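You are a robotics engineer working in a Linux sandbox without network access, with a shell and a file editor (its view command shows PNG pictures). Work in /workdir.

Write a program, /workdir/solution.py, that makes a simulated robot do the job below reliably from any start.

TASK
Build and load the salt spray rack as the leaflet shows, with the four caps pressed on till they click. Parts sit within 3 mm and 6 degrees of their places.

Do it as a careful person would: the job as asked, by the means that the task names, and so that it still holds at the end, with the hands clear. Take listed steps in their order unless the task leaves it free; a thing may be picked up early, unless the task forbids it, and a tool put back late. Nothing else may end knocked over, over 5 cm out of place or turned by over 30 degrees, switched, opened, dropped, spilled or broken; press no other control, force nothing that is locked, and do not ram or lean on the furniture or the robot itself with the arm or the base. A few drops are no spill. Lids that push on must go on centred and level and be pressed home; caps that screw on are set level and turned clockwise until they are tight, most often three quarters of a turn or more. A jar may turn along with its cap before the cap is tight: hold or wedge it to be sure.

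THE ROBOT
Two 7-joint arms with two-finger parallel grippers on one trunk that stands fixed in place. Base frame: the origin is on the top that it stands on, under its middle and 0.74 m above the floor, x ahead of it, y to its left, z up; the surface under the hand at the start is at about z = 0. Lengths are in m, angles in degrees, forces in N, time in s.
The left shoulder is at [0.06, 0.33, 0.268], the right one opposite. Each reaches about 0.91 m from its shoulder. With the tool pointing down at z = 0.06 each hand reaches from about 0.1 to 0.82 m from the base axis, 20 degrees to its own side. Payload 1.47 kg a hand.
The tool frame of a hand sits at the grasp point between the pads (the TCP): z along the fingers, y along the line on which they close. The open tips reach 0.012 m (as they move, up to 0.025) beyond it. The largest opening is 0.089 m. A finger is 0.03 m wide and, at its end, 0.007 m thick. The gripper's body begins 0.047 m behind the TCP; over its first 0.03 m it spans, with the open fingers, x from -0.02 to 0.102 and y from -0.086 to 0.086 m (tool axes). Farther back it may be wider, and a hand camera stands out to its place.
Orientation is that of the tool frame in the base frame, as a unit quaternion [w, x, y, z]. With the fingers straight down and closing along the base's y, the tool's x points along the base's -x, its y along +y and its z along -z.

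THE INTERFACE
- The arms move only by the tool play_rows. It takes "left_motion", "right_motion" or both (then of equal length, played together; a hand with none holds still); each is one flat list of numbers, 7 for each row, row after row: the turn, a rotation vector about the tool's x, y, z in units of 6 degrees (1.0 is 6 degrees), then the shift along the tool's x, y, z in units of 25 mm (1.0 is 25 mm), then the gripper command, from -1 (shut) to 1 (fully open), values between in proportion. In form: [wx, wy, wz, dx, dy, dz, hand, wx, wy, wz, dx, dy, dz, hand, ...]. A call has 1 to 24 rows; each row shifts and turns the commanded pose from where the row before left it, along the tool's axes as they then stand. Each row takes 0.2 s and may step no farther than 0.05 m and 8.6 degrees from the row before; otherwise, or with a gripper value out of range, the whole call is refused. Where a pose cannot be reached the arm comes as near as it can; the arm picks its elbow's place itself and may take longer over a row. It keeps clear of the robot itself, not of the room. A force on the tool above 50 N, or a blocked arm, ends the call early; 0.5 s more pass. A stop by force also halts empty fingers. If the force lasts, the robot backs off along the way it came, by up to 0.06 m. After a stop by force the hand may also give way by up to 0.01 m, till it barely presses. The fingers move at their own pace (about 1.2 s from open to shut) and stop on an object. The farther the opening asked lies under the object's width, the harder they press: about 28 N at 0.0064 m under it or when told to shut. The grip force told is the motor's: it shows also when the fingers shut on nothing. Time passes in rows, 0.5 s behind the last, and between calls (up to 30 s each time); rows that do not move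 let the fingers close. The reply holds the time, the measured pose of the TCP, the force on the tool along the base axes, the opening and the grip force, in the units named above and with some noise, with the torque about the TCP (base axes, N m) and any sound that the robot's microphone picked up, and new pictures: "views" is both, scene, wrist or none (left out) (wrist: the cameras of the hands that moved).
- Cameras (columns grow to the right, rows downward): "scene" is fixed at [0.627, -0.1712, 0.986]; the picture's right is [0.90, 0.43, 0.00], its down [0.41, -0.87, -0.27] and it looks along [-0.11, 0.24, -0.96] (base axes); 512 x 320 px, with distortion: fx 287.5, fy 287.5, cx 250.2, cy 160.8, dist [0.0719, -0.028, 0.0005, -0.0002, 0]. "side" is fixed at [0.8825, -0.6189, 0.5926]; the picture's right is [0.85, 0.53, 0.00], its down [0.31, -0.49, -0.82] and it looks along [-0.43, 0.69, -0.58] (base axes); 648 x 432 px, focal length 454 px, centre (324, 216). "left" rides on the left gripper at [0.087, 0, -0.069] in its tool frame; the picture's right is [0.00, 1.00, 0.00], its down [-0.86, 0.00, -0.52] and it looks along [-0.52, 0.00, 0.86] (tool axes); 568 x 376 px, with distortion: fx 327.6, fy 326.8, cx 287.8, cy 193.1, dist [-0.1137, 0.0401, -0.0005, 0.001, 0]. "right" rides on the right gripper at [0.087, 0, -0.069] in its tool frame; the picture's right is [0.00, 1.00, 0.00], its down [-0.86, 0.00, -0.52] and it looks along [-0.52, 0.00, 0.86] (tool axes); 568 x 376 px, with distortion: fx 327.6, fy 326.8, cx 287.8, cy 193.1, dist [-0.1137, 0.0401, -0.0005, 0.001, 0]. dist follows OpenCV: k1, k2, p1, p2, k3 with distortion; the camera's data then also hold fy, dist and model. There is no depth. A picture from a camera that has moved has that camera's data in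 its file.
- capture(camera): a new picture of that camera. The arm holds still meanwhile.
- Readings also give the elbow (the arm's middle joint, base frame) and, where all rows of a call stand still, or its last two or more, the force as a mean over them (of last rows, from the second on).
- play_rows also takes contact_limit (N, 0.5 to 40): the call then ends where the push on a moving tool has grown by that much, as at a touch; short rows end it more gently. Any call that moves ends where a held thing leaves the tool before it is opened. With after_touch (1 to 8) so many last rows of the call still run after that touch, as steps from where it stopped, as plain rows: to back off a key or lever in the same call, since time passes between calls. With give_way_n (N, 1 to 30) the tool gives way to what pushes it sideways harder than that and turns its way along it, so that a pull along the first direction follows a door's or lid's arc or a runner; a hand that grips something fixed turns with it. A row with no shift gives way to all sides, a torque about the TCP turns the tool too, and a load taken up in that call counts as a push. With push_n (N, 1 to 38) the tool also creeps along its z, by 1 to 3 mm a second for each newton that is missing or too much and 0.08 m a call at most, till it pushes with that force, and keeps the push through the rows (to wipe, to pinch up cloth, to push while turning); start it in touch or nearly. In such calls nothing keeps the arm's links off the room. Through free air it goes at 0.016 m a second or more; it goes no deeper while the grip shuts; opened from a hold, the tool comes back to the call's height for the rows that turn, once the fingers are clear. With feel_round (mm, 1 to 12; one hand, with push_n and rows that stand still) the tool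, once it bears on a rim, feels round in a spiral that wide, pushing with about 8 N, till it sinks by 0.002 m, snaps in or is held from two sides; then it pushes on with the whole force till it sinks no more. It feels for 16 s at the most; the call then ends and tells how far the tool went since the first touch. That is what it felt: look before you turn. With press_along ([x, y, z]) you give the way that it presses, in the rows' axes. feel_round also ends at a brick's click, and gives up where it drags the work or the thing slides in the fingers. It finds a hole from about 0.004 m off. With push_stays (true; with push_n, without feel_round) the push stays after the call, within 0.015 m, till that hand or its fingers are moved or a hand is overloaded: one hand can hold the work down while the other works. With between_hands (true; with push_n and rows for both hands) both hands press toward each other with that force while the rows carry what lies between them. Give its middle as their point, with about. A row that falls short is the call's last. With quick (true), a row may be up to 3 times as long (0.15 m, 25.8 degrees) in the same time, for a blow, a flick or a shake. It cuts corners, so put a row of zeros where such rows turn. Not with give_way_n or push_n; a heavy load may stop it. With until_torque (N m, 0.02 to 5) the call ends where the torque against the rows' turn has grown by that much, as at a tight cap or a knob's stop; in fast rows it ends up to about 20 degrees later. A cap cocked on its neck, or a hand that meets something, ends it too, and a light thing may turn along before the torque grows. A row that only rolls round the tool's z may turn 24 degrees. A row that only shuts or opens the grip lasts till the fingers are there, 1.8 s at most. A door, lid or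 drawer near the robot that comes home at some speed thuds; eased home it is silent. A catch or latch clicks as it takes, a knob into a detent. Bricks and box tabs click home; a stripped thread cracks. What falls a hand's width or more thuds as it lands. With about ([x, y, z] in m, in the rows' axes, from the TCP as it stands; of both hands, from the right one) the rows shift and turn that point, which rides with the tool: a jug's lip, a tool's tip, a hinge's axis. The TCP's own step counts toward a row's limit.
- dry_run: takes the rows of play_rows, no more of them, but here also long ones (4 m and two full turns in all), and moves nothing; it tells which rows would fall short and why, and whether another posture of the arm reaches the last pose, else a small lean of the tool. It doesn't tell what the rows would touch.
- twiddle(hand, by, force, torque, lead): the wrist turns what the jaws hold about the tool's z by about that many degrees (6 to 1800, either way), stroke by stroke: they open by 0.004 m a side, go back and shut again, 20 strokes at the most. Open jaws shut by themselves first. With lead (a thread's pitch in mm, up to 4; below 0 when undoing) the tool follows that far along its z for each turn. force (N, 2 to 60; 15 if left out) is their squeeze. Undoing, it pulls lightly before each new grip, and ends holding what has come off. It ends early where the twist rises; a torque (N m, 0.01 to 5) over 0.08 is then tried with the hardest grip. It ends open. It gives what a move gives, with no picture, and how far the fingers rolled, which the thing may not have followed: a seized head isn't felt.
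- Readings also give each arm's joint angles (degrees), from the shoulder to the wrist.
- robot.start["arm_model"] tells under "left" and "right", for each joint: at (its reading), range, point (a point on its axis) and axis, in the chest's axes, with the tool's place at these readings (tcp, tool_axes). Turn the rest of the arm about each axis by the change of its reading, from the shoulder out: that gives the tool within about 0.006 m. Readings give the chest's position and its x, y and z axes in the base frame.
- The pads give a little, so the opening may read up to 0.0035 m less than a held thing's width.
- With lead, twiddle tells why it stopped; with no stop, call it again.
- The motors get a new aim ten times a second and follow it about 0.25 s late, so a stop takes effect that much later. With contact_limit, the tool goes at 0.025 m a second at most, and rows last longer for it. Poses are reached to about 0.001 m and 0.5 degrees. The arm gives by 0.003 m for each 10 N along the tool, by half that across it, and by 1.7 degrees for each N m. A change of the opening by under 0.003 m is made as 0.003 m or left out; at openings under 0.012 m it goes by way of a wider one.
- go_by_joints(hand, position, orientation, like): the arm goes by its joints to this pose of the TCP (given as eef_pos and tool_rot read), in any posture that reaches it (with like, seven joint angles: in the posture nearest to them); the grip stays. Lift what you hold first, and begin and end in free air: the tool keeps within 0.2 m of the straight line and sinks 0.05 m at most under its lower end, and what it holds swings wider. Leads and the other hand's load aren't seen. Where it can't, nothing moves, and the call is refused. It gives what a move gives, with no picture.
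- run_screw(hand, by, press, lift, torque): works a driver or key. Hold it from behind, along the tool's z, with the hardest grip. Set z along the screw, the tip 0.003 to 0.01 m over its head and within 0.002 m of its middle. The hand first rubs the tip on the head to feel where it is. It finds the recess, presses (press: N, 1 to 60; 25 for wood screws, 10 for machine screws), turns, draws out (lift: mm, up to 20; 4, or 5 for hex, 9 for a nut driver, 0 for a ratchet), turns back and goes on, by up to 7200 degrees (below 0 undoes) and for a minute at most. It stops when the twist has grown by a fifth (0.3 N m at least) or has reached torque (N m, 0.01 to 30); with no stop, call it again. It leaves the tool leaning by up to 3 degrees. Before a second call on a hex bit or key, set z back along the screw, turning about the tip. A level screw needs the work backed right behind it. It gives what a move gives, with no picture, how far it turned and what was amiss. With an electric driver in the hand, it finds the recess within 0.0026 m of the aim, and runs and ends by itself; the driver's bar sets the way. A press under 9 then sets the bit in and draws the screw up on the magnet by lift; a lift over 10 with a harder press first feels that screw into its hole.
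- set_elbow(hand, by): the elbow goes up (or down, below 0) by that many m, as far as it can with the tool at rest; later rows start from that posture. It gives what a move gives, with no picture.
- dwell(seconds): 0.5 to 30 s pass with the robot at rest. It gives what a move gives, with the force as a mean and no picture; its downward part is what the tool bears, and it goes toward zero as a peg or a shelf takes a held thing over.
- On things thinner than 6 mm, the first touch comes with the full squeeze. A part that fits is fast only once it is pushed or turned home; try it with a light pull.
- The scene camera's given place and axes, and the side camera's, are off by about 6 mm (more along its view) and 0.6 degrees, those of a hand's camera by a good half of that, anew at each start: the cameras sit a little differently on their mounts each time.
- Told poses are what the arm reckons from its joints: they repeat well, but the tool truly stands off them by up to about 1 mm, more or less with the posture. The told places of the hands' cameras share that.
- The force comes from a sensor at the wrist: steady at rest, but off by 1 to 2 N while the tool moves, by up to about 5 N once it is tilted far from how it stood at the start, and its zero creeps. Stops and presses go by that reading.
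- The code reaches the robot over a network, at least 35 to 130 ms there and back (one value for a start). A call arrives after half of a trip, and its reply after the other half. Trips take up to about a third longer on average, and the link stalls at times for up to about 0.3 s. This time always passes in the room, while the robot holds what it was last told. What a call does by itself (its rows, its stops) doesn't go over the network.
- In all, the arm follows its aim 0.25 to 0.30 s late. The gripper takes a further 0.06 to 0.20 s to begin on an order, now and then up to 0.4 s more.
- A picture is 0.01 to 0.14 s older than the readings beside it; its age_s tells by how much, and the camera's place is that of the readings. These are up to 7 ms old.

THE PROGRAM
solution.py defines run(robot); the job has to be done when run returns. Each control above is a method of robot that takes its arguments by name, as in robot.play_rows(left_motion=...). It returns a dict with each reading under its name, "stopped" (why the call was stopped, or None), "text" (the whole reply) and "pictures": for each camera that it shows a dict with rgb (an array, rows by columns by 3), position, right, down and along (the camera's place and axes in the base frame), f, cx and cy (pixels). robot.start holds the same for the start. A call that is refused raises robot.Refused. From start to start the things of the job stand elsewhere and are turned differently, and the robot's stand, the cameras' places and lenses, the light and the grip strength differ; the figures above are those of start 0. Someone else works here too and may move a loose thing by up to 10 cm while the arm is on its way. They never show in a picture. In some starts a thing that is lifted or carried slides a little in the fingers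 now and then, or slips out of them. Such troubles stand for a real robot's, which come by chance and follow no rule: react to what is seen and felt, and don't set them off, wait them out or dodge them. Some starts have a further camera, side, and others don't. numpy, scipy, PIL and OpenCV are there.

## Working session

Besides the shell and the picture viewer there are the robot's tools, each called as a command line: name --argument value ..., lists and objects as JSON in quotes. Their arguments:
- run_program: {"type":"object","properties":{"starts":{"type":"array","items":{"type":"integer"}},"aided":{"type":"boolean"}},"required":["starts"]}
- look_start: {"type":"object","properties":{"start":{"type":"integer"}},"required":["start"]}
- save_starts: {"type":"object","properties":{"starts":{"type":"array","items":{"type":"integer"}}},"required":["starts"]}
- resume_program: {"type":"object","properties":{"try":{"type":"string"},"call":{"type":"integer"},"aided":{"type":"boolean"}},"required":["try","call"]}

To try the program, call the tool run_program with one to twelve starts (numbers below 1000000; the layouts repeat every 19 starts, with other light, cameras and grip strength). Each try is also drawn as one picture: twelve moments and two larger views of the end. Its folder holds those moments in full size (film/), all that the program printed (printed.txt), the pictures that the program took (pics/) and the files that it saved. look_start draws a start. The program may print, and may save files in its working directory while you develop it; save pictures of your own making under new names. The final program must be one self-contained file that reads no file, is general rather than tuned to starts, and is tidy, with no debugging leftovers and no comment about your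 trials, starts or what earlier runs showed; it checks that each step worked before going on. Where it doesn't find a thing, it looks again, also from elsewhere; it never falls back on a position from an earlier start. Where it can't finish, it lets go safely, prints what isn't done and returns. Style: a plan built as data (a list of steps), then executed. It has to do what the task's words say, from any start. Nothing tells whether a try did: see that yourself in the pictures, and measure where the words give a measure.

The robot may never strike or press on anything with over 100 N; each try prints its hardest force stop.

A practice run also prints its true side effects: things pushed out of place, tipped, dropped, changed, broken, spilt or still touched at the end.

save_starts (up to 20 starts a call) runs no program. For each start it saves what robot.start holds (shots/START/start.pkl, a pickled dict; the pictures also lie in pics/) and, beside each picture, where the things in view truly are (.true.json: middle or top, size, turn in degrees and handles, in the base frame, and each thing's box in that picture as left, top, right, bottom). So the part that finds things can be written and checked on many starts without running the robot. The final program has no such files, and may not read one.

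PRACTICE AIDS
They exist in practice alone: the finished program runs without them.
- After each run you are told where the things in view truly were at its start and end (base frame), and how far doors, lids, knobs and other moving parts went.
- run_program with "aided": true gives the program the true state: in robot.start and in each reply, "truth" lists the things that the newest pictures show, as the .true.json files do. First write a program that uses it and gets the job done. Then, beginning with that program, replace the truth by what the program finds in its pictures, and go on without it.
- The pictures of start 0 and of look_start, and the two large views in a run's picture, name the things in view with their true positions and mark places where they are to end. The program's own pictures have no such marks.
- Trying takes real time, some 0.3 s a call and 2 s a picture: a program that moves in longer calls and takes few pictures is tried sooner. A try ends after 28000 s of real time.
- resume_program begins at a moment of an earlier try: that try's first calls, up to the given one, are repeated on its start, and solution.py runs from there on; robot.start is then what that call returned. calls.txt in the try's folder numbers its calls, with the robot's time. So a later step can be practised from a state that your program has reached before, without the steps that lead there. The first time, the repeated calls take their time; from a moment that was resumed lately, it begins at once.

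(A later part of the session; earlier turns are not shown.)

run_program --starts '[133,139,142,144,148,151]' --aided true

```text
start 133: the program ran to its end; ended at 684 s after 445 calls; force stops 0; side effects: none; picture: runs/019_start133/film.png
truly, at the start (base frame, m): steel coupon middle [0.395, 0.3, 0.045], turned 90.0 degrees; rack post middle [0.405, -0.18, 0.058], turned 90.0 degrees; rack post middle [0.405, -0.245, 0.058], turned 90.0 degrees; rack post middle [0.475, -0.18, 0.058], turned 90.0 degrees; rack post middle [0.475, -0.245, 0.058], turned 90.0 degrees; hanging rail middle [0.553, 0.0, 0.023], turned 90.0 degrees; yellow zinc specimen bolt middle [0.421, 0.175, 0.04], turned 109.0 degrees; black oxide specimen bolt middle [0.656, 0.204, 0.03], turned -18.0 degrees; hanging rail middle [0.615, 0.0, 0.023], turned 90.0 degrees; yellow zinc specimen bolt middle [0.335, 0.24, 0.03], turned -120.0 degrees; black oxide specimen bolt middle [0.535, 0.302, 0.04], turned 54.0 degrees; post cap middle [0.675, -0.273, 0.009], turned 25.0 degrees; post cap middle [0.627, -0.214, 0.019], turned 7.0 degrees; post cap middle [0.431, -0.318, 0.019], turned 105.0 degrees; post cap middle [0.504, -0.306, 0.019], turned 43.0 degrees; salt spray rack leaflet middle [0.241, -0.044, 0.133], turned 89.0 degrees
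truly, at the end (base frame, m): steel coupon middle [0.44, -0.001, 0.069], turned -89.0 degrees; rack post middle [0.397, -0.098, 0.068], turned 3.0 degrees; rack post middle [0.394, 0.092, 0.068], turned -126.0 degrees; rack post middle [0.484, 0.093, 0.068], turned 125.0 degrees; rack post middle [0.486, -0.097, 0.068], turned 107.0 degrees; hanging rail middle [0.461, 0.067, 0.039], turned 103.0 degrees; yellow zinc specimen bolt middle [0.442, 0.213, 0.02], turned -87.0 degrees; black oxide specimen bolt middle [0.656, 0.204, 0.03], turned -18.0 degrees; hanging rail middle [0.395, -0.003, 0.099], turned 91.0 degrees; yellow zinc specimen bolt middle [0.311, 0.25, 0.01], turned -91.0 degrees; black oxide specimen bolt middle [0.535, 0.302, 0.04], turned 54.0 degrees; post cap middle [0.675, -0.273, 0.009], turned 25.0 degrees; post cap middle [0.627, -0.214, 0.019], turned 7.0 degrees; post cap middle [0.431, -0.318, 0.019], turned 105.0 degrees; post cap middle [0.504, -0.306, 0.019], turned 43.0 degrees; blue t-shirt middle [0.288, -0.472, 0.044], its own corners (two of the hem, then the upper outer ends) [[0.28, -0.378, 0.003], [0.306, -0.482, 0.002], [0.159, -0.391, 0.012], [0.347, -0.403, 0.001]], the middle of its top edge [0.256, -0.582, 0.005], 12% lying open
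Not done (there is no room to take the rail): far rail onto its posts; near right cap pressed on; near left cap pressed on; far right cap pressed on; far left cap pressed on; black bolt into the near rail; yellow bolt into the near rail; yellow bolt into the far rail; black bolt into the far rail
calls 445 pics 79 t 684.1 real 1014 ['86:injected coupon', '367:injected rail', '430:there is no room to take the rail', '437:there is no room to take the rail', '443:there is no room to take the rail']

start 139: the program ran to its end; ended at 514 s after 499 calls; force stops 0; side effects: none; picture: runs/019_start139/film.png
truly, at the start (base frame, m): steel coupon middle [0.395, 0.3, 0.045], turned 90.0 degrees; rack post middle [0.405, -0.18, 0.058], turned 90.0 degrees; rack post middle [0.405, -0.245, 0.058], turned 90.0 degrees; rack post middle [0.475, -0.18, 0.058], turned 90.0 degrees; rack post middle [0.475, -0.245, 0.058], turned 90.0 degrees; hanging rail middle [0.553, 0.0, 0.023], turned 90.0 degrees; yellow zinc specimen bolt middle [0.475, 0.18, 0.04], turned 90.0 degrees; black oxide specimen bolt middle [0.478, 0.341, 0.04], turned -109.0 degrees; hanging rail middle [0.615, 0.0, 0.023], turned 90.0 degrees; yellow zinc specimen bolt middle [0.321, 0.314, 0.03], turned 51.0 degrees; black oxide specimen bolt middle [0.591, 0.247, 0.04], turned 69.0 degrees; post cap middle [0.597, -0.257, 0.019], turned 133.0 degrees; post cap middle [0.381, -0.282, 0.019], turned -96.0 degrees; post cap middle [0.602, -0.315, 0.019], turned -66.0 degrees; post cap middle [0.671, -0.122, 0.009], turned 86.0 degrees; salt spray rack leaflet middle [0.227, 0.004, 0.133], turned 97.0 degrees
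truly, at the end (base frame, m): steel coupon middle [0.387, 0.083, 0.036], turned 7.0 degrees; rack post middle [0.405, -0.18, 0.058], turned 90.0 degrees; rack post middle [0.405, -0.245, 0.058], turned 90.0 degrees; rack post middle [0.475, -0.18, 0.058], turned 90.0 degrees; rack post middle [0.475, -0.245, 0.058], turned 90.0 degrees; hanging rail middle [0.553, 0.0, 0.023], turned 90.0 degrees; yellow zinc specimen bolt middle [0.475, 0.18, 0.04], turned 90.0 degrees; black oxide specimen bolt middle [0.478, 0.341, 0.04], turned -109.0 degrees; hanging rail middle [0.615, 0.0, 0.023], turned 90.0 degrees; yellow zinc specimen bolt middle [0.321, 0.314, 0.03], turned 51.0 degrees; black oxide specimen bolt middle [0.591, 0.247, 0.04], turned 69.0 degrees; post cap middle [0.597, -0.257, 0.019], turned 133.0 degrees; post cap middle [0.381, -0.282, 0.019], turned -96.0 degrees; post cap middle [0.602, -0.315, 0.019], turned -66.0 degrees; post cap middle [0.671, -0.122, 0.009], turned 86.0 degrees; blue t-shirt middle [0.288, -0.472, 0.044], its own corners (two of the hem, then the upper outer ends) [[0.28, -0.378, 0.003], [0.306, -0.482, 0.002], [0.159, -0.391, 0.012], [0.347, -0.403, 0.001]], the middle of its top edge [0.256, -0.582, 0.005], 12% lying open
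Not done (there is no room to take the coupon): coupon into the slot; near right post into the base; near left post into the base; far right post into the base; far left post into the base; near rail onto its posts; far rail onto its posts; near right cap pressed on; near left cap pressed on; far right cap pressed on; far left cap pressed on; black bolt into the near rail; yellow bolt into the near rail; yellow bolt into the far rail; black bolt into the far rail
calls 499 pics 64 t 513.5 real 755 ['85:injected coupon', '114:the coupon has moved', '154:the right hand did not get hold of the coupo', '158:the coupon left the fingers', '202:the coupon is not where it was', '248:the coupon is not where it was', '294:the coupon is not where it was', '444:the coupon is not where it was', '497:there is no room to take the coupon']

start 142: the program ran to its end; ended at 631 s after 445 calls; force stops 0; side effects: none; picture: runs/019_start142/film.png
truly, at the start (base frame, m): steel coupon middle [0.345, 0.25, 0.045], turned 90.0 degrees; rack post middle [0.355, -0.23, 0.058], turned 90.0 degrees; rack post middle [0.355, -0.295, 0.058], turned 90.0 degrees; rack post middle [0.425, -0.23, 0.058], turned 90.0 degrees; rack post middle [0.425, -0.295, 0.058], turned 90.0 degrees; hanging rail middle [0.503, -0.05, 0.023], turned 90.0 degrees; yellow zinc specimen bolt middle [0.425, 0.13, 0.04], turned 90.0 degrees; black oxide specimen bolt middle [0.274, 0.29, 0.03], turned -36.0 degrees; hanging rail middle [0.565, -0.05, 0.023], turned 90.0 degrees; yellow zinc specimen bolt middle [0.557, 0.102, 0.04], turned 38.0 degrees; black oxide specimen bolt middle [0.561, 0.2, 0.04], turned 110.0 degrees; post cap middle [0.617, -0.28, 0.009], turned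 145.0 degrees; post cap middle [0.608, -0.201, 0.009], turned -135.0 degrees; post cap middle [0.528, -0.377, 0.019], turned -169.0 degrees; post cap middle [0.507, -0.249, 0.019], turned -33.0 degrees; rack base middle [0.39, -0.05, 0.029], turned 90.0 degrees
truly, at the end (base frame, m): steel coupon middle [0.422, 0.28, 0.012], turned -41.0 degrees; rack post middle [0.355, -0.23, 0.058], turned 90.0 degrees; rack post middle [0.355, -0.295, 0.058], turned 90.0 degrees; rack post middle [0.425, -0.23, 0.058], turned 90.0 degrees; rack post middle [0.425, -0.295, 0.058], turned 90.0 degrees; hanging rail middle [0.503, -0.05, 0.023], turned 90.0 degrees; yellow zinc specimen bolt middle [0.425, 0.13, 0.04], turned 90.0 degrees; black oxide specimen bolt middle [0.274, 0.29, 0.03], turned -36.0 degrees; hanging rail middle [0.565, -0.05, 0.023], turned 90.0 degrees; yellow zinc specimen bolt middle [0.557, 0.102, 0.04], turned 38.0 degrees; black oxide specimen bolt middle [0.561, 0.2, 0.04], turned 110.0 degrees; post cap middle [0.617, -0.28, 0.009], turned 145.0 degrees; post cap middle [0.608, -0.201, 0.009], turned -135.0 degrees; post cap middle [0.528, -0.377, 0.019], turned -169.0 degrees; post cap middle [0.507, -0.249, 0.019], turned -33.0 degrees; blue t-shirt middle [0.238, -0.522, 0.044], its own corners (two of the hem, then the upper outer ends) [[0.23, -0.428, 0.003], [0.256, -0.532, 0.002], [0.109, -0.441, 0.012], [0.297, -0.453, 0.001]], the middle of its top edge [0.206, -0.632, 0.005], 12% lying open
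Not done (the fingers did not get hold of the coupon): coupon into the slot; near right post into the base; near left post into the base; far right post into the base; far left post into the base; near rail onto its posts; far rail onto its posts; near right cap pressed on; near left cap pressed on; far right cap pressed on; far left cap pressed on; black bolt into the near rail; yellow bolt into the near rail; yellow bolt into the far rail; black bolt into the far rail
calls 445 pics 71 t 630.9 real 833 ['86:injected coupon', '197:the fingers did not get hold of the coupon', '224:the coupon left the fingers', '258:the fingers did not get hold of the coupon', '313:the fingers did not get hold of the coupon', '339:the fingers did not get hold of the coupon', '394:the fingers did not get hold of the coupon', '418:the fingers did not get hold of the coupon', '442:the fingers did not get hold of the coupon']

start 144: the program ran to its end; ended at 687 s after 466 calls; force stops 0; side effects: none; picture: runs/019_start144/film.png
truly, at the start (base frame, m): steel coupon middle [0.395, 0.2, 0.045], turned 90.0 degrees; rack post middle [0.405, -0.28, 0.058], turned 90.0 degrees; rack post middle [0.405, -0.345, 0.058], turned 90.0 degrees; rack post middle [0.475, -0.28, 0.058], turned 90.0 degrees; rack post middle [0.475, -0.345, 0.058], turned 90.0 degrees; hanging rail middle [0.553, -0.1, 0.023], turned 90.0 degrees; yellow zinc specimen bolt middle [0.475, 0.08, 0.04], turned 90.0 degrees; black oxide specimen bolt middle [0.349, 0.289, 0.03], turned -172.0 degrees; hanging rail middle [0.615, -0.1, 0.023], turned 90.0 degrees; yellow zinc specimen bolt middle [0.393, 0.128, 0.04], turned -151.0 degrees; black oxide specimen bolt middle [0.665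, -0.01, 0.03], turned 145.0 degrees; post cap middle [0.571, -0.309, 0.019], turned 85.0 degrees; post cap middle [0.671, -0.12, 0.009], turned 46.0 degrees; post cap middle [0.663, -0.427, 0.009], turned 1.0 degrees; post cap middle [0.673, -0.193, 0.009], turned -29.0 degrees; salt spray rack leaflet middle [0.236, -0.125, 0.133], turned 88.0 degrees
truly, at the end (base frame, m): steel coupon middle [0.476, -0.041, 0.036], turned 90.0 degrees; rack post middle [0.405, -0.28, 0.058], turned 90.0 degrees; rack post middle [0.405, -0.345, 0.058], turned 90.0 degrees; rack post middle [0.475, -0.28, 0.058], turned 90.0 degrees; rack post middle [0.475, -0.345, 0.058], turned 90.0 degrees; hanging rail middle [0.553, -0.1, 0.023], turned 90.0 degrees; yellow zinc specimen bolt middle [0.475, 0.08, 0.04], turned 90.0 degrees; black oxide specimen bolt middle [0.349, 0.289, 0.03], turned -172.0 degrees; hanging rail middle [0.615, -0.1, 0.023], turned 90.0 degrees; yellow zinc specimen bolt middle [0.393, 0.128, 0.04], turned -151.0 degrees; black oxide specimen bolt middle [0.665, -0.01, 0.03], turned 145.0 degrees; post cap middle [0.571, -0.309, 0.019], turned 85.0 degrees; post cap middle [0.671, -0.12, 0.009], turned 46.0 degrees; post cap middle [0.663, -0.427, 0.009], turned 1.0 degrees; post cap middle [0.673, -0.193, 0.009], turned -29.0 degrees; blue t-shirt middle [0.288, -0.572, 0.044], its own corners (two of the hem, then the upper outer ends) [[0.28, -0.478, 0.003], [0.306, -0.582, 0.002], [0.159, -0.491, 0.012], [0.347, -0.503, 0.001]], the middle of its top edge [0.256, -0.682, 0.005], 12% lying open
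Not done (the right arm was stopped on its way): coupon into the slot; near right post into the base; near left post into the base; far right post into the base; far left post into the base; near rail onto its posts; far rail onto its posts; near right cap pressed on; near left cap pressed on; far right cap pressed on; far left cap pressed on; black bolt into the near rail; yellow bolt into the near rail; yellow bolt into the far rail; black bolt into the far rail
calls 466 pics 126 t 686.9 real 832 ['83:injected coupon', '154:the coupon is not where it was', '183:the coupon is not where it was', '256:the coupon has moved', '268:the coupon is not where it was', '286:the coupon is not where it was', '310:the coupon has moved', '322:the coupon has moved', '333:the coupon is not where it was', '352:the coupon is not where it was', '456:the coupon is not where it was', '464:the right arm was stopped on its way']

start 148: the program ran to its end; ended at 762 s after 513 calls; force stops 0; side effects: none; picture: runs/019_start148/film.png
truly, at the start (base frame, m): steel coupon middle [0.345, 0.25, 0.045], turned 90.0 degrees; rack post middle [0.355, -0.23, 0.058], turned 90.0 degrees; rack post middle [0.355, -0.295, 0.058], turned 90.0 degrees; rack post middle [0.425, -0.23, 0.058], turned 90.0 degrees; rack post middle [0.425, -0.295, 0.058], turned 90.0 degrees; hanging rail middle [0.503, -0.05, 0.023], turned 90.0 degrees; yellow zinc specimen bolt middle [0.425, 0.13, 0.04], turned 90.0 degrees; black oxide specimen bolt middle [0.269, 0.213, 0.03], turned 120.0 degrees; hanging rail middle [0.565, -0.05, 0.023], turned 90.0 degrees; yellow zinc specimen bolt middle [0.336, 0.175, 0.04], turned -1.0 degrees; black oxide specimen bolt middle [0.273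, 0.28, 0.03], turned -149.0 degrees; post cap middle [0.257, -0.354, 0.009], turned -44.0 degrees; post cap middle [0.625, -0.261, 0.009], turned 52.0 degrees; post cap middle [0.557, -0.334, 0.019], turned 0.0 degrees; post cap middle [0.62, -0.186, 0.009], turned 128.0 degrees; rack base middle [0.39, -0.05, 0.029], turned 90.0 degrees
truly, at the end (base frame, m): steel coupon middle [0.378, 0.136, 0.035], turned -5.0 degrees; rack post middle [0.355, -0.23, 0.058], turned 90.0 degrees; rack post middle [0.355, -0.295, 0.058], turned 90.0 degrees; rack post middle [0.425, -0.23, 0.058], turned 90.0 degrees; rack post middle [0.425, -0.295, 0.058], turned 90.0 degrees; hanging rail middle [0.503, -0.05, 0.023], turned 90.0 degrees; yellow zinc specimen bolt middle [0.425, 0.13, 0.04], turned 90.0 degrees; black oxide specimen bolt middle [0.269, 0.213, 0.03], turned 120.0 degrees; hanging rail middle [0.565, -0.05, 0.023], turned 90.0 degrees; yellow zinc specimen bolt middle [0.336, 0.175, 0.04], turned -1.0 degrees; black oxide specimen bolt middle [0.273, 0.28, 0.03], turned -149.0 degrees; post cap middle [0.257, -0.354, 0.009], turned -44.0 degrees; post cap middle [0.625, -0.261, 0.009], turned 52.0 degrees; post cap middle [0.557, -0.334, 0.019], turned 0.0 degrees; post cap middle [0.62, -0.186, 0.009], turned 128.0 degrees; blue t-shirt middle [0.238, -0.522, 0.044], its own corners (two of the hem, then the upper outer ends) [[0.23, -0.428, 0.003], [0.256, -0.532, 0.002], [0.109, -0.441, 0.012], [0.297, -0.453, 0.001]], the middle of its top edge [0.206, -0.632, 0.005], 12% lying open
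Not done (there is no room to take the coupon): coupon into the slot; near right post into the base; near left post into the base; far right post into the base; far left post into the base; near rail onto its posts; far rail onto its posts; near right cap pressed on; near left cap pressed on; far right cap pressed on; far left cap pressed on; black bolt into the near rail; yellow bolt into the near rail; yellow bolt into the far rail; black bolt into the far rail
calls 513 pics 132 t 762.2 real 961 ['86:injected coupon', '193:the coupon is not where it was', '211:the coupon is not where it was', '231:the coupon is not where it was', '258:the coupon is not where it was', '366:the coupon is not where it was', '426:the coupon is not where it was', '492:the coupon is not where it was', '510:there is no room to take the coupon']

start 151: the program ran to its end; ended at 1374 s after 984 calls; force stops 0; side effects: none; picture: runs/019_start151/film.png
truly, at the start (base frame, m): steel coupon middle [0.345, 0.25, 0.045], turned 90.0 degrees; rack post middle [0.355, -0.23, 0.058], turned 90.0 degrees; rack post middle [0.355, -0.295, 0.058], turned 90.0 degrees; rack post middle [0.425, -0.23, 0.058], turned 90.0 degrees; rack post middle [0.425, -0.295, 0.058], turned 90.0 degrees; hanging rail middle [0.503, -0.05, 0.023], turned 90.0 degrees; yellow zinc specimen bolt middle [0.368, 0.11, 0.04], turned -61.0 degrees; black oxide specimen bolt middle [0.354, 0.157, 0.04], turned 154.0 degrees; hanging rail middle [0.565, -0.05, 0.023], turned 90.0 degrees; yellow zinc specimen bolt middle [0.521, 0.167, 0.04], turned 100.0 degrees; black oxide specimen bolt middle [0.601, 0.123, 0.03], turned -30.0 degrees; post cap middle [0.507, -0.332, 0.019],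 turned -149.0 degrees; post cap middle [0.618, -0.139, 0.009], turned -127.0 degrees; post cap middle [0.388, -0.364, 0.019], turned -31.0 degrees; post cap middle [0.52, -0.385, 0.019], turned -73.0 degrees; rack base middle [0.39, -0.05, 0.029], turned 90.0 degrees
truly, at the end (base frame, m): steel coupon middle [0.39, -0.05, 0.069], turned 90.0 degrees; rack post middle [0.345, -0.145, 0.068], turned 101.0 degrees; rack post middle [0.345, 0.045, 0.068], turned 161.0 degrees; rack post middle [0.435, -0.145, 0.068], turned 78.0 degrees; rack post middle [0.435, 0.045, 0.068], turned -157.0 degrees; hanging rail middle [0.345, -0.05, 0.099], turned 90.0 degrees; yellow zinc specimen bolt middle [0.434, -0.094, 0.084], turned 90.0 degrees; black oxide specimen bolt middle [0.435, -0.004, 0.084], turned -30.0 degrees; hanging rail middle [0.435, -0.049, 0.099], turned 90.0 degrees; yellow zinc specimen bolt middle [0.345, -0.004, 0.084], turned 30.0 degrees; black oxide specimen bolt middle [0.345, -0.094, 0.084], turned -91.0 degrees; post cap middle [0.345, 0.045, 0.113], turned 20.0 degrees; post cap middle [0.435, 0.045, 0.113], turned -82.0 degrees; post cap middle [0.345, -0.145, 0.113], turned -30.0 degrees; post cap middle [0.435, -0.145, 0.113], turned -38.0 degrees; blue t-shirt middle [0.238, -0.522, 0.044], its own corners (two of the hem, then the upper outer ends) [[0.23, -0.428, 0.003], [0.256, -0.532, 0.002], [0.109, -0.441, 0.012], [0.297, -0.453, 0.001]], the middle of its top edge [0.206, -0.632, 0.005], 12% lying open
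The rack is built and loaded.
calls 984 pics 150 t 1374.2 real 1893 ['463:injected cap', '613:injected black bolt', '700:the fingers did not get hold of the yellow b', '754:the yellow bolt left the fingers', '791:the fingers did not get hold of the yellow b']
```

```bash
cd /workdir && ls runs | tail -20 && wc -l src/* dev.py && cat src/a_geometry.py src/b_parts.py
```

```text
017_start107
017_start108
017_start109
017_start111
017_start112
017_start96
017_start97
017_start99
018_start116
018_start118
018_start119
018_start124
018_start128
018_start130
019_start133
019_start139
019_start142
019_start144
019_start148
019_start151
  148 src/a_geometry.py
  224 src/b_parts.py
  337 src/c_vision.py
  176 src/d_arm.py
  139 src/e_bench.py
  213 src/f_job.py
  401 src/g_build.py
  156 dev.py
 1794 total
"""Builds and loads the salt spray rack with two arms and their hand cameras.

PLAN lists the leaflet's steps. For each of them the part is found, taken,
stood upright if need be, put in and checked. Lengths are in m, angles in
degrees, and a pose is a 4 x 4 matrix in the robot's base frame.
"""
from collections import Counter
from contextlib import suppress
from dataclasses import dataclass, field, replace
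from functools import lru_cache
from itertools import combinations, compress, groupby, islice, product

import cv2
import numpy as np
from numpy.linalg import inv, norm
from scipy.spatial import cKDTree
from scipy.spatial.distance import cdist
from scipy.spatial.transform import Rotation

# ------------------------------------------------------------------ geometry

X, Y, Z = np.eye(3)


def pose(position=(0, 0, 0), rotation=np.eye(3)):
    result = np.eye(4)
    result[:3, :3], result[:3, 3] = rotation, position
    return result


def shift(x=0.0, y=0.0, z=0.0):
    return pose((x, y, z))


def turn(axis, degrees):
    return pose(rotation=Rotation.from_rotvec(np.radians(degrees) * axis).as_matrix())


def apply(transform, points):
    return points @ transform[:3, :3].T + transform[:3, 3]


def unit(vector):
    return vector / np.maximum(norm(vector, axis=-1, keepdims=True), 1e-12)


def angle(a, b):
    return np.degrees(np.arccos(np.clip(unit(a) @ unit(b), -1, 1)))


def rotation_vector(transform):
    return Rotation.from_matrix(transform[:3, :3]).as_rotvec()


def nudged(transform, step):
    """The pose moved by a shift and a rotation vector, both in its own axes."""
    return transform @ pose(step[:3], Rotation.from_rotvec(step[3:]).as_matrix())


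def difference(a, b):
    """The step that nudges pose a into pose b."""
    relative = inv(a) @ b
    return np.r_[relative[:3, 3], rotation_vector(relative)]


def swing(a, b):
    """The least rotation that brings direction a onto direction b."""
    return turn(unit(np.cross(a, b)), angle(a, b))


def levelled(transform, height):
    """The pose set upright at a height, with its heading kept."""
    return pose((*transform[:2, 3], height), (swing(transform[:3, 2], Z) @ transform)[:3, :3])


def ramp(value, low, high):
    return np.clip((value - low) / (high - low), 0, 1)


class Prism:
    """A convex solid between two heights, with a polygon for its section."""

    def __init__(self, corners, bottom, top):
        self.corners, self.bottom, self.top = np.array(corners, float), bottom, top
        self.vertices = np.array([(*c, z) for z in {bottom, top} for c in self.corners])
        along = unit(np.roll(self.corners, -1, 0) - self.corners)
        self.normals = np.c_[along[:, 1], -along[:, 0]]
        self.offsets = (self.normals * self.corners).sum(1)

    def distance(self, points):
        """How far points lie outside it; below zero inside."""
        across = (points[:, :2] @ self.normals.T - self.offsets).max(1)
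        upright = np.maximum(self.bottom - points[:, 2], points[:, 2] - self.top)
        outside = np.hypot(np.maximum(across, 0), np.maximum(upright, 0))
        return outside + np.minimum(np.maximum(across, upright), 0)

    def probes(self, grow):
        """A few points on each face of the solid, once it is grown or shrunk by that much."""
        middle = np.r_[self.corners.mean(0), (self.bottom + self.top) / 2]
        half = np.maximum(np.ptp(self.vertices, axis=0) / 2 + grow, 0)
        if len(self.corners) == 4:
            faces = [np.roll((side, a, b), axis) for axis in range(3)
                     for side, a, b in product((-1, 1), (-0.6, 0, 0.6), (-0.5, 0.5))]
        else:
            ring = rod(2, 0, 0, sides=8).corners
            faces = [(*c, z) for c in ring for z in (-0.6, 0, 0.6)] + [(*c / 2, z) for c in ring[::2] for z in (-1, 1)]
        return middle + half * faces


def block(x0, x1, y0, y1, bottom, top):
    return Prism([(x0, y0), (x1, y0), (x1, y1), (x0, y1)], bottom, top)


def slab(width, length, bottom, top):
    return block(-width / 2, width / 2, -length / 2, length / 2, bottom, top)


def rod(diameter, bottom, top, sides=24, at=(0, 0)):
    round_about = np.arange(sides) * 2 * np.pi / sides
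    return Prism(diameter / 2 * np.c_[np.cos(round_about), np.sin(round_about)] + at, bottom, top)


def distance(solids, points):
    return np.min([solid.distance(points) for solid in solids], axis=0)


def vertices_of(solids):
    return np.vstack([solid.vertices for solid in solids])


def skin(solids, spacing=0.004):
    """Points strewn evenly over the solids' surface."""
    vertices = vertices_of(solids)
    low, size = vertices.min(0) - 0.001, np.ptp(vertices, axis=0) + 0.002
    points = low + size * (np.arange(40000)[:, None] * (0.819173, 0.671044, 0.549700) % 1)
    on_surface = abs(distance(solids, points)) < 0.001
    area = on_surface.mean() * size.prod() / 0.002
    return points[on_surface][:int(np.clip(area / spacing ** 2, 200, 2500))]


def lattice(area, step, height):
    """Points in rows and columns between two corners."""
    return np.stack(np.meshgrid(*(np.arange(a, b, step) for a, b in zip(*area)), [height]), -1)[:, :, 0]


def around(point, reach):
    return point[:2] - reach, point[:2] + reach


# ---------------------------------------------------------------------- hand

HAND = [block(-0.022, 0.024, -0.053, 0.053, -0.085, -0.047), block(-0.040, 0.040, -0.053, 0.053, -0.160, -0.085),
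        block(-0.058, 0, -0.018, 0.018, -0.122, -0.082), block(0, 0.113, -0.017, 0.017, -0.125, -0.066),
        rod(0.100, -0.300, -0.160, sides=8)]
WIDEST = 0.0888


def finger_reach(opening):
    """How far the finger tips stand beyond the TCP."""
    return np.interp(opening, (0.022, 0.033, 0.045, 0.060, WIDEST), (0.0247, 0.0242, 0.0235, 0.0222, 0.012))


@lru_cache(64)
def fingers(opening):
    """Both fingers with their knuckles, as solids in the tool frame."""
    tip, inner = finger_reach(opening), opening / 2
    spans = [(0.015, inner + 0.008, tip - 0.006, tip), (0.015, inner + 0.016, tip - 0.055, tip - 0.006),
             (0.019, 0.054 + 0.8 * inner, -0.075, tip - 0.055)]
    return [block(-half, half, *sorted((side * inner, side * outer)), low, high)
            for half, outer, low, high in spans for side in (-1, 1)]


@lru_cache(64)
def finger_ends(opening):
    """Points along the edges of the fingers' ends."""
    return np.vstack([np.linspace(a, b, 16) for solid in fingers(opening)[:4]
                      for a, b in combinations(solid.vertices, 2) if a[2] == b[2] == solid.top])


@dataclass(eq=False)
class Grasp:
    """A hold on a part: "top" can build it in, "foot" leaves the top to the other hand, "spare" only shifts it."""
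    role: str
    pose: np.ndarray        # of the tool, in the part's frame
    width: float
    lean: float
    cost: float             # how much less sure it is than a straight, deep and centred hold


def grasps(role, touch, approach, closing, width, period, depths, aside=(0, 0, 0)):
    """The holds around a point, for each turn of the part, lean of the hand and place of that point on the pads."""
    holds, spins = [], [turn(Z, spin) for spin in range(0, 360, period)]
    for flip, lean, depth, off in product((0,) if approach[2] else (0, 180), range(-36, 37, 12), depths, (0, -0.008, 0.008)):
        axes = pose(rotation=np.c_[np.cross(closing, approach), closing, approach]) @ turn(Z, flip)
        on_pad = aside @ axes[:3, :3] + (off, 0, depth - finger_reach(width))
        if abs(on_pad[0]) < 0.012:
            tool = pose(touch) @ axes @ turn(Y, lean) @ pose(on_pad)
            cost = abs(lean) / 25 + 0.7 * (depth < depths[0]) + 0.5 * bool(off)
            holds += [Grasp("spare" if off or abs(lean) > 24 else role, spin @ tool, width, lean, cost) for spin in spins]
    return holds


# --------------------------------------------------------------------- parts

MAT_TOP = 0.010
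BASE_MIDDLE = MAT_TOP + 0.012
POST_HOLES = [(x, y) for x in (-0.045, 0.045) for y in (-0.095, 0.095)]
ON_ITS_SIDE = turn(Y, 90)
UPSIDE_DOWN = turn(X, 180)

# Mixes of red, green and blue that are higher inside an outline than outside.
ANY, LIGHT, DARK, STEELY = (0, 0, 0), (0.4, 0.3, 0.3), (-0.4, -0.3, -0.3), (0, 0, 1)
BLUE, NOT_BLUE, ORANGE, YELLOW, GREEN = (-1, 0, 1), (1, 0, -1), (1, -1, 0), (0, 1, -1), (-1, 1, 0)


class Rest:
    """A way to lie or stand: the pose over the support, the range of its turns and what shows of it."""

    def __init__(self, where, period, colour, solids, grid=0.003, looks=None):
        self.pose, self.period, self.colour, self.grid, self.looks = where, period, colour, grid, looks
        self.inside = apply(where, np.vstack([solid.probes(-0.8 * grid) for solid in solids]))
        beside = np.vstack([solid.probes(1.3 * grid) for solid in solids])
        self.outside = apply(where, beside[distance(solids, beside) > grid / 2])


@dataclass(eq=False)
class Kind:
    """A sort of thing, in a frame at its middle whose z is up once it is built in."""
    name: str
    tint: tuple
    solids: list
    rests: list = field(default_factory=list)
    marks: list = field(default_factory=list)      # flat shapes on its top, each with its tint
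    grasps: list = field(default_factory=list)
    period: int = 180                              # a turn about z after which it fits again
    depth: float = 0.0                             # how far it sinks from the first touch to its seat
    socket: object = None                          # the kind of what takes it, in the same frame

    def __post_init__(self):
        self.skin = skin(self.solids)
        self.vertices = vertices_of(self.solids)


@dataclass(eq=False)
class Thing:
    kind: Kind
    pose: np.ndarray
    score: float = 0.0
    looks: Kind = None      # what shows of it, if that is more than its own shape

    @property
    def position(self):
        return self.pose[:3, 3]

    @property
    def axis(self):
        return self.pose[:3, 2]

    @property
    def foot(self):
        return apply(self.pose, self.kind.vertices)[:, 2].min()

    def distance(self, points):
        return distance(self.kind.solids, apply(inv(self.pose), points))

    def overlaps(self, other):
        return other.distance(apply(self.pose, self.kind.skin[:200] * 0.8)).min() < -0.001


def base_kind():
    plate, slot = slab(0.130, 0.240, -0.012, 0.012), slab(0.016, 0.062, 0.012, 0.026)
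    marks = [(rod(0.0125, 0.012, 0.012, at=at), DARK) for at in POST_HOLES]
    return Kind("base", ANY, [plate, slot], [Rest(shift(z=0.012), 180, "grey", [plate], 0.008)], marks)


def leaflet_kind():
    rest = Rest(shift(z=0.132) @ turn(Y, -29.5), 40, "paper", [slab(0.004, 0.420, -0.150, 0)], 0.012)
    return Kind("leaflet", LIGHT, [slab(0.004, 0.420, -0.150, 0.150)], [rest])


def coupon_kind():
    """Its faces mirror what is around, so a standing one is known by its bright top edge and by its holder."""
    solids, edge = [slab(0.003, 0.050, -0.035, 0.035)], slab(0.003, 0.050, 0.035, 0.035)
    rim, slit = slab(0.016, 0.062, -0.021, -0.021), slab(0.0045, 0.052, -0.021, -0.021)
    slot = Kind("slot", LIGHT, [slab(0.016, 0.062, -0.035, -0.021)], marks=[(slit, DARK)])
    in_holder = Kind("coupon in its holder", ANY, [slab(0.003, 0.050, -0.021, 0.035), rim], marks=[(edge, STEELY)])
    rests = [Rest(shift(z=0.035), 180, "streak", [edge], 0.002, in_holder),
             Rest(shift(z=0.0015) @ ON_ITS_SIDE, 180, "grey", solids, 0.004)]
    holds = [*grasps("top", 0.020 * Z, -Z, X, 0.003, 180, [0.010]),
             *grasps("foot", -0.012 * Z, X, Y, 0.050, 180, [0.001]),
             *grasps("spare", 0.012 * Z, X, Y, 0.050, 180, [0.001]),
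             *grasps("spare", 0 * Z, X, Z, 0.070, 180, [0.001])]
    return Kind("coupon", ANY, solids, rests, [(edge, STEELY)], holds, 180, 0.014, slot)


def post_kind():
    solids = [rod(0.012, -0.048, -0.034), rod(0.022, -0.034, 0.026), rod(0.012, 0.026, 0.048)]
    rests = [Rest(shift(z=0.048), 0, "white", solids), Rest(shift(z=0.011) @ ON_ITS_SIDE, 360, "white", solids)]
    holds = [*grasps("top", 0.015 * Z, -Z, Y, 0.022, 15, [0.010]),
             *grasps("foot", -0.018 * Z, X, Y, 0.022, 15, [0.006, 0.002]),
             *grasps("spare", 0.012 * Z, X, Y, 0.022, 15, [0.006, 0.002])]
    hole = Kind("hole", DARK, [rod(0.0125, -0.034, -0.034)])
    return Kind("post", ANY, solids, rests, [(rod(0.012, 0.048, 0.048), LIGHT)], holds, 15, 0.014, hole)


def rail_kind():
    solids = [slab(0.034, 0.230, -0.005, 0.005)]
    holes = [(rod(size, 0.005, 0.005, at=(0, side * y)), NOT_BLUE)
             for size, y in ((0.013, 0.095), (0.0175, 0.045)) for side in (-1, 1)]
    rests = [Rest(where, 180, "blue", solids, 0.005) for where in (shift(z=0.013), shift(z=0.005), shift(z=0.017) @ ON_ITS_SIDE)]
    holds = grasps("top", 0 * Z, -Z, X, 0.034, 180, [0.004, 0.001]) + grasps("foot", 0.04 * Y, X, Z, 0.010, 180, [0.008])
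    ends = [(0, -0.095), (0, 0.095)]
    posts = Kind("posts", ANY, [rod(*size, at=at) for at in ends for size in ((0.022, -0.065, -0.005), (0.012, -0.005, 0.017))],
                 marks=[(rod(0.012, 0.017, 0.017, at=at), LIGHT) for at in ends])
    return Kind("rail", BLUE, solids, rests, holes, holds, 180, 0.022, posts)


def cap_kind():
    solids = [rod(0.021, -0.0085, 0.0035), rod(0.022, 0.0035, 0.0085)]
    rests = [Rest(shift(z=0.0085), 0, "orange", solids), Rest(shift(z=0.011) @ ON_ITS_SIDE, 180, "orange", solids)]
    holds = [*grasps("top", 0.0055 * Z, -Z, Y, 0.022, 15, [0.0065, 0.003]),
             *grasps("foot", -0.0055 * Z, Z, Y, 0.021, 15, [0.003]),
             *grasps("foot", -0.0055 * Z, X, Y, 0.021, 15, [0.007, 0.004], aside=-0.0115 * Z),
             *grasps("spare", 0 * Z, X, Y, 0.021, 15, [0.004]),
             *grasps("spare", 0 * Z, X, Z, 0.017, 30, [0.005, -0.001])]
    peg = Kind("peg", NOT_BLUE, [rod(0.012, -0.0085, 0.0035)], marks=[(rod(0.012, 0.0035, 0.0035), LIGHT)])
    return Kind("cap", ORANGE, solids, rests, [], holds, 15, 0.012, peg)


def bolt_kind(colour, tint):
    solids = [rod(0.016, -0.030, 0.020), rod(0.0277, 0.020, 0.030, sides=6)]
    rests = [Rest(shift(z=0.030), 60, colour, solids), Rest(shift(z=0.030) @ UPSIDE_DOWN, 60, colour, solids),
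             Rest(shift(z=0.0102) @ turn(Y, 85) @ turn(Z, 30), 360, colour, solids)]
    holds = [*grasps("top", 0.025 * Z, -Z, Y, 0.024, 60, [0.007]),
             *grasps("foot", -0.015 * Z, Z, Y, 0.016, 30, [0.010]),
             *grasps("foot", -0.007 * Z, X, Y, 0.016, 15, [0.005, 0.003]),
             *grasps("spare", 0 * Z, X, Z, 0.060, 30, [0.004, -0.002])]
    hole = Kind("hole", NOT_BLUE, [rod(0.0175, 0.020, 0.020)])
    return Kind(colour + " bolt", tint, solids, rests, [], holds, 60, 0.050, hole)


BASE, LEAFLET, COUPON, POST, RAIL, CAP = base_kind(), leaflet_kind(), coupon_kind(), post_kind(), rail_kind(), cap_kind()
BLACK_BOLT, YELLOW_BOLT = bolt_kind("black", DARK), bolt_kind("yellow", YELLOW)
MAT = Kind("board", GREEN, [slab(0.290, 0.720, 0, MAT_TOP)])


# ---------------------------------------------------------------------- plan

@dataclass(frozen=True)
class Step:
    """A part and the place of its middle, measured from the middle of the base's top."""
    text: str
    kind: Kind
    place: tuple


def where_on_rack(x, y):
    return f"{'near' if x < 0 else 'far'} {'right' if y < 0 else 'left'}"


PLAN = [
    Step("coupon into the slot", COUPON, (0, 0, 0.035)),
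    *(Step(f"{where_on_rack(x, y)} post into the base", POST, (x, y, 0.034)) for x, y in POST_HOLES),
    Step("near rail onto its posts", RAIL, (-0.045, 0, 0.065)),
    Step("far rail onto its posts", RAIL, (0.045, 0, 0.065)),
    *(Step(f"{where_on_rack(x, y)} cap pressed on", CAP, (x, y, 0.0785)) for x, y in POST_HOLES),
    Step("black bolt into the near rail", BLACK_BOLT, (-0.045, -0.045, 0.050)),
    Step("yellow bolt into the near rail", YELLOW_BOLT, (-0.045, 0.045, 0.050)),
    Step("yellow bolt into the far rail", YELLOW_BOLT, (0.045, -0.045, 0.050)),
    Step("black bolt into the far rail", BLACK_BOLT, (0.045, 0.045, 0.050)),
]
```

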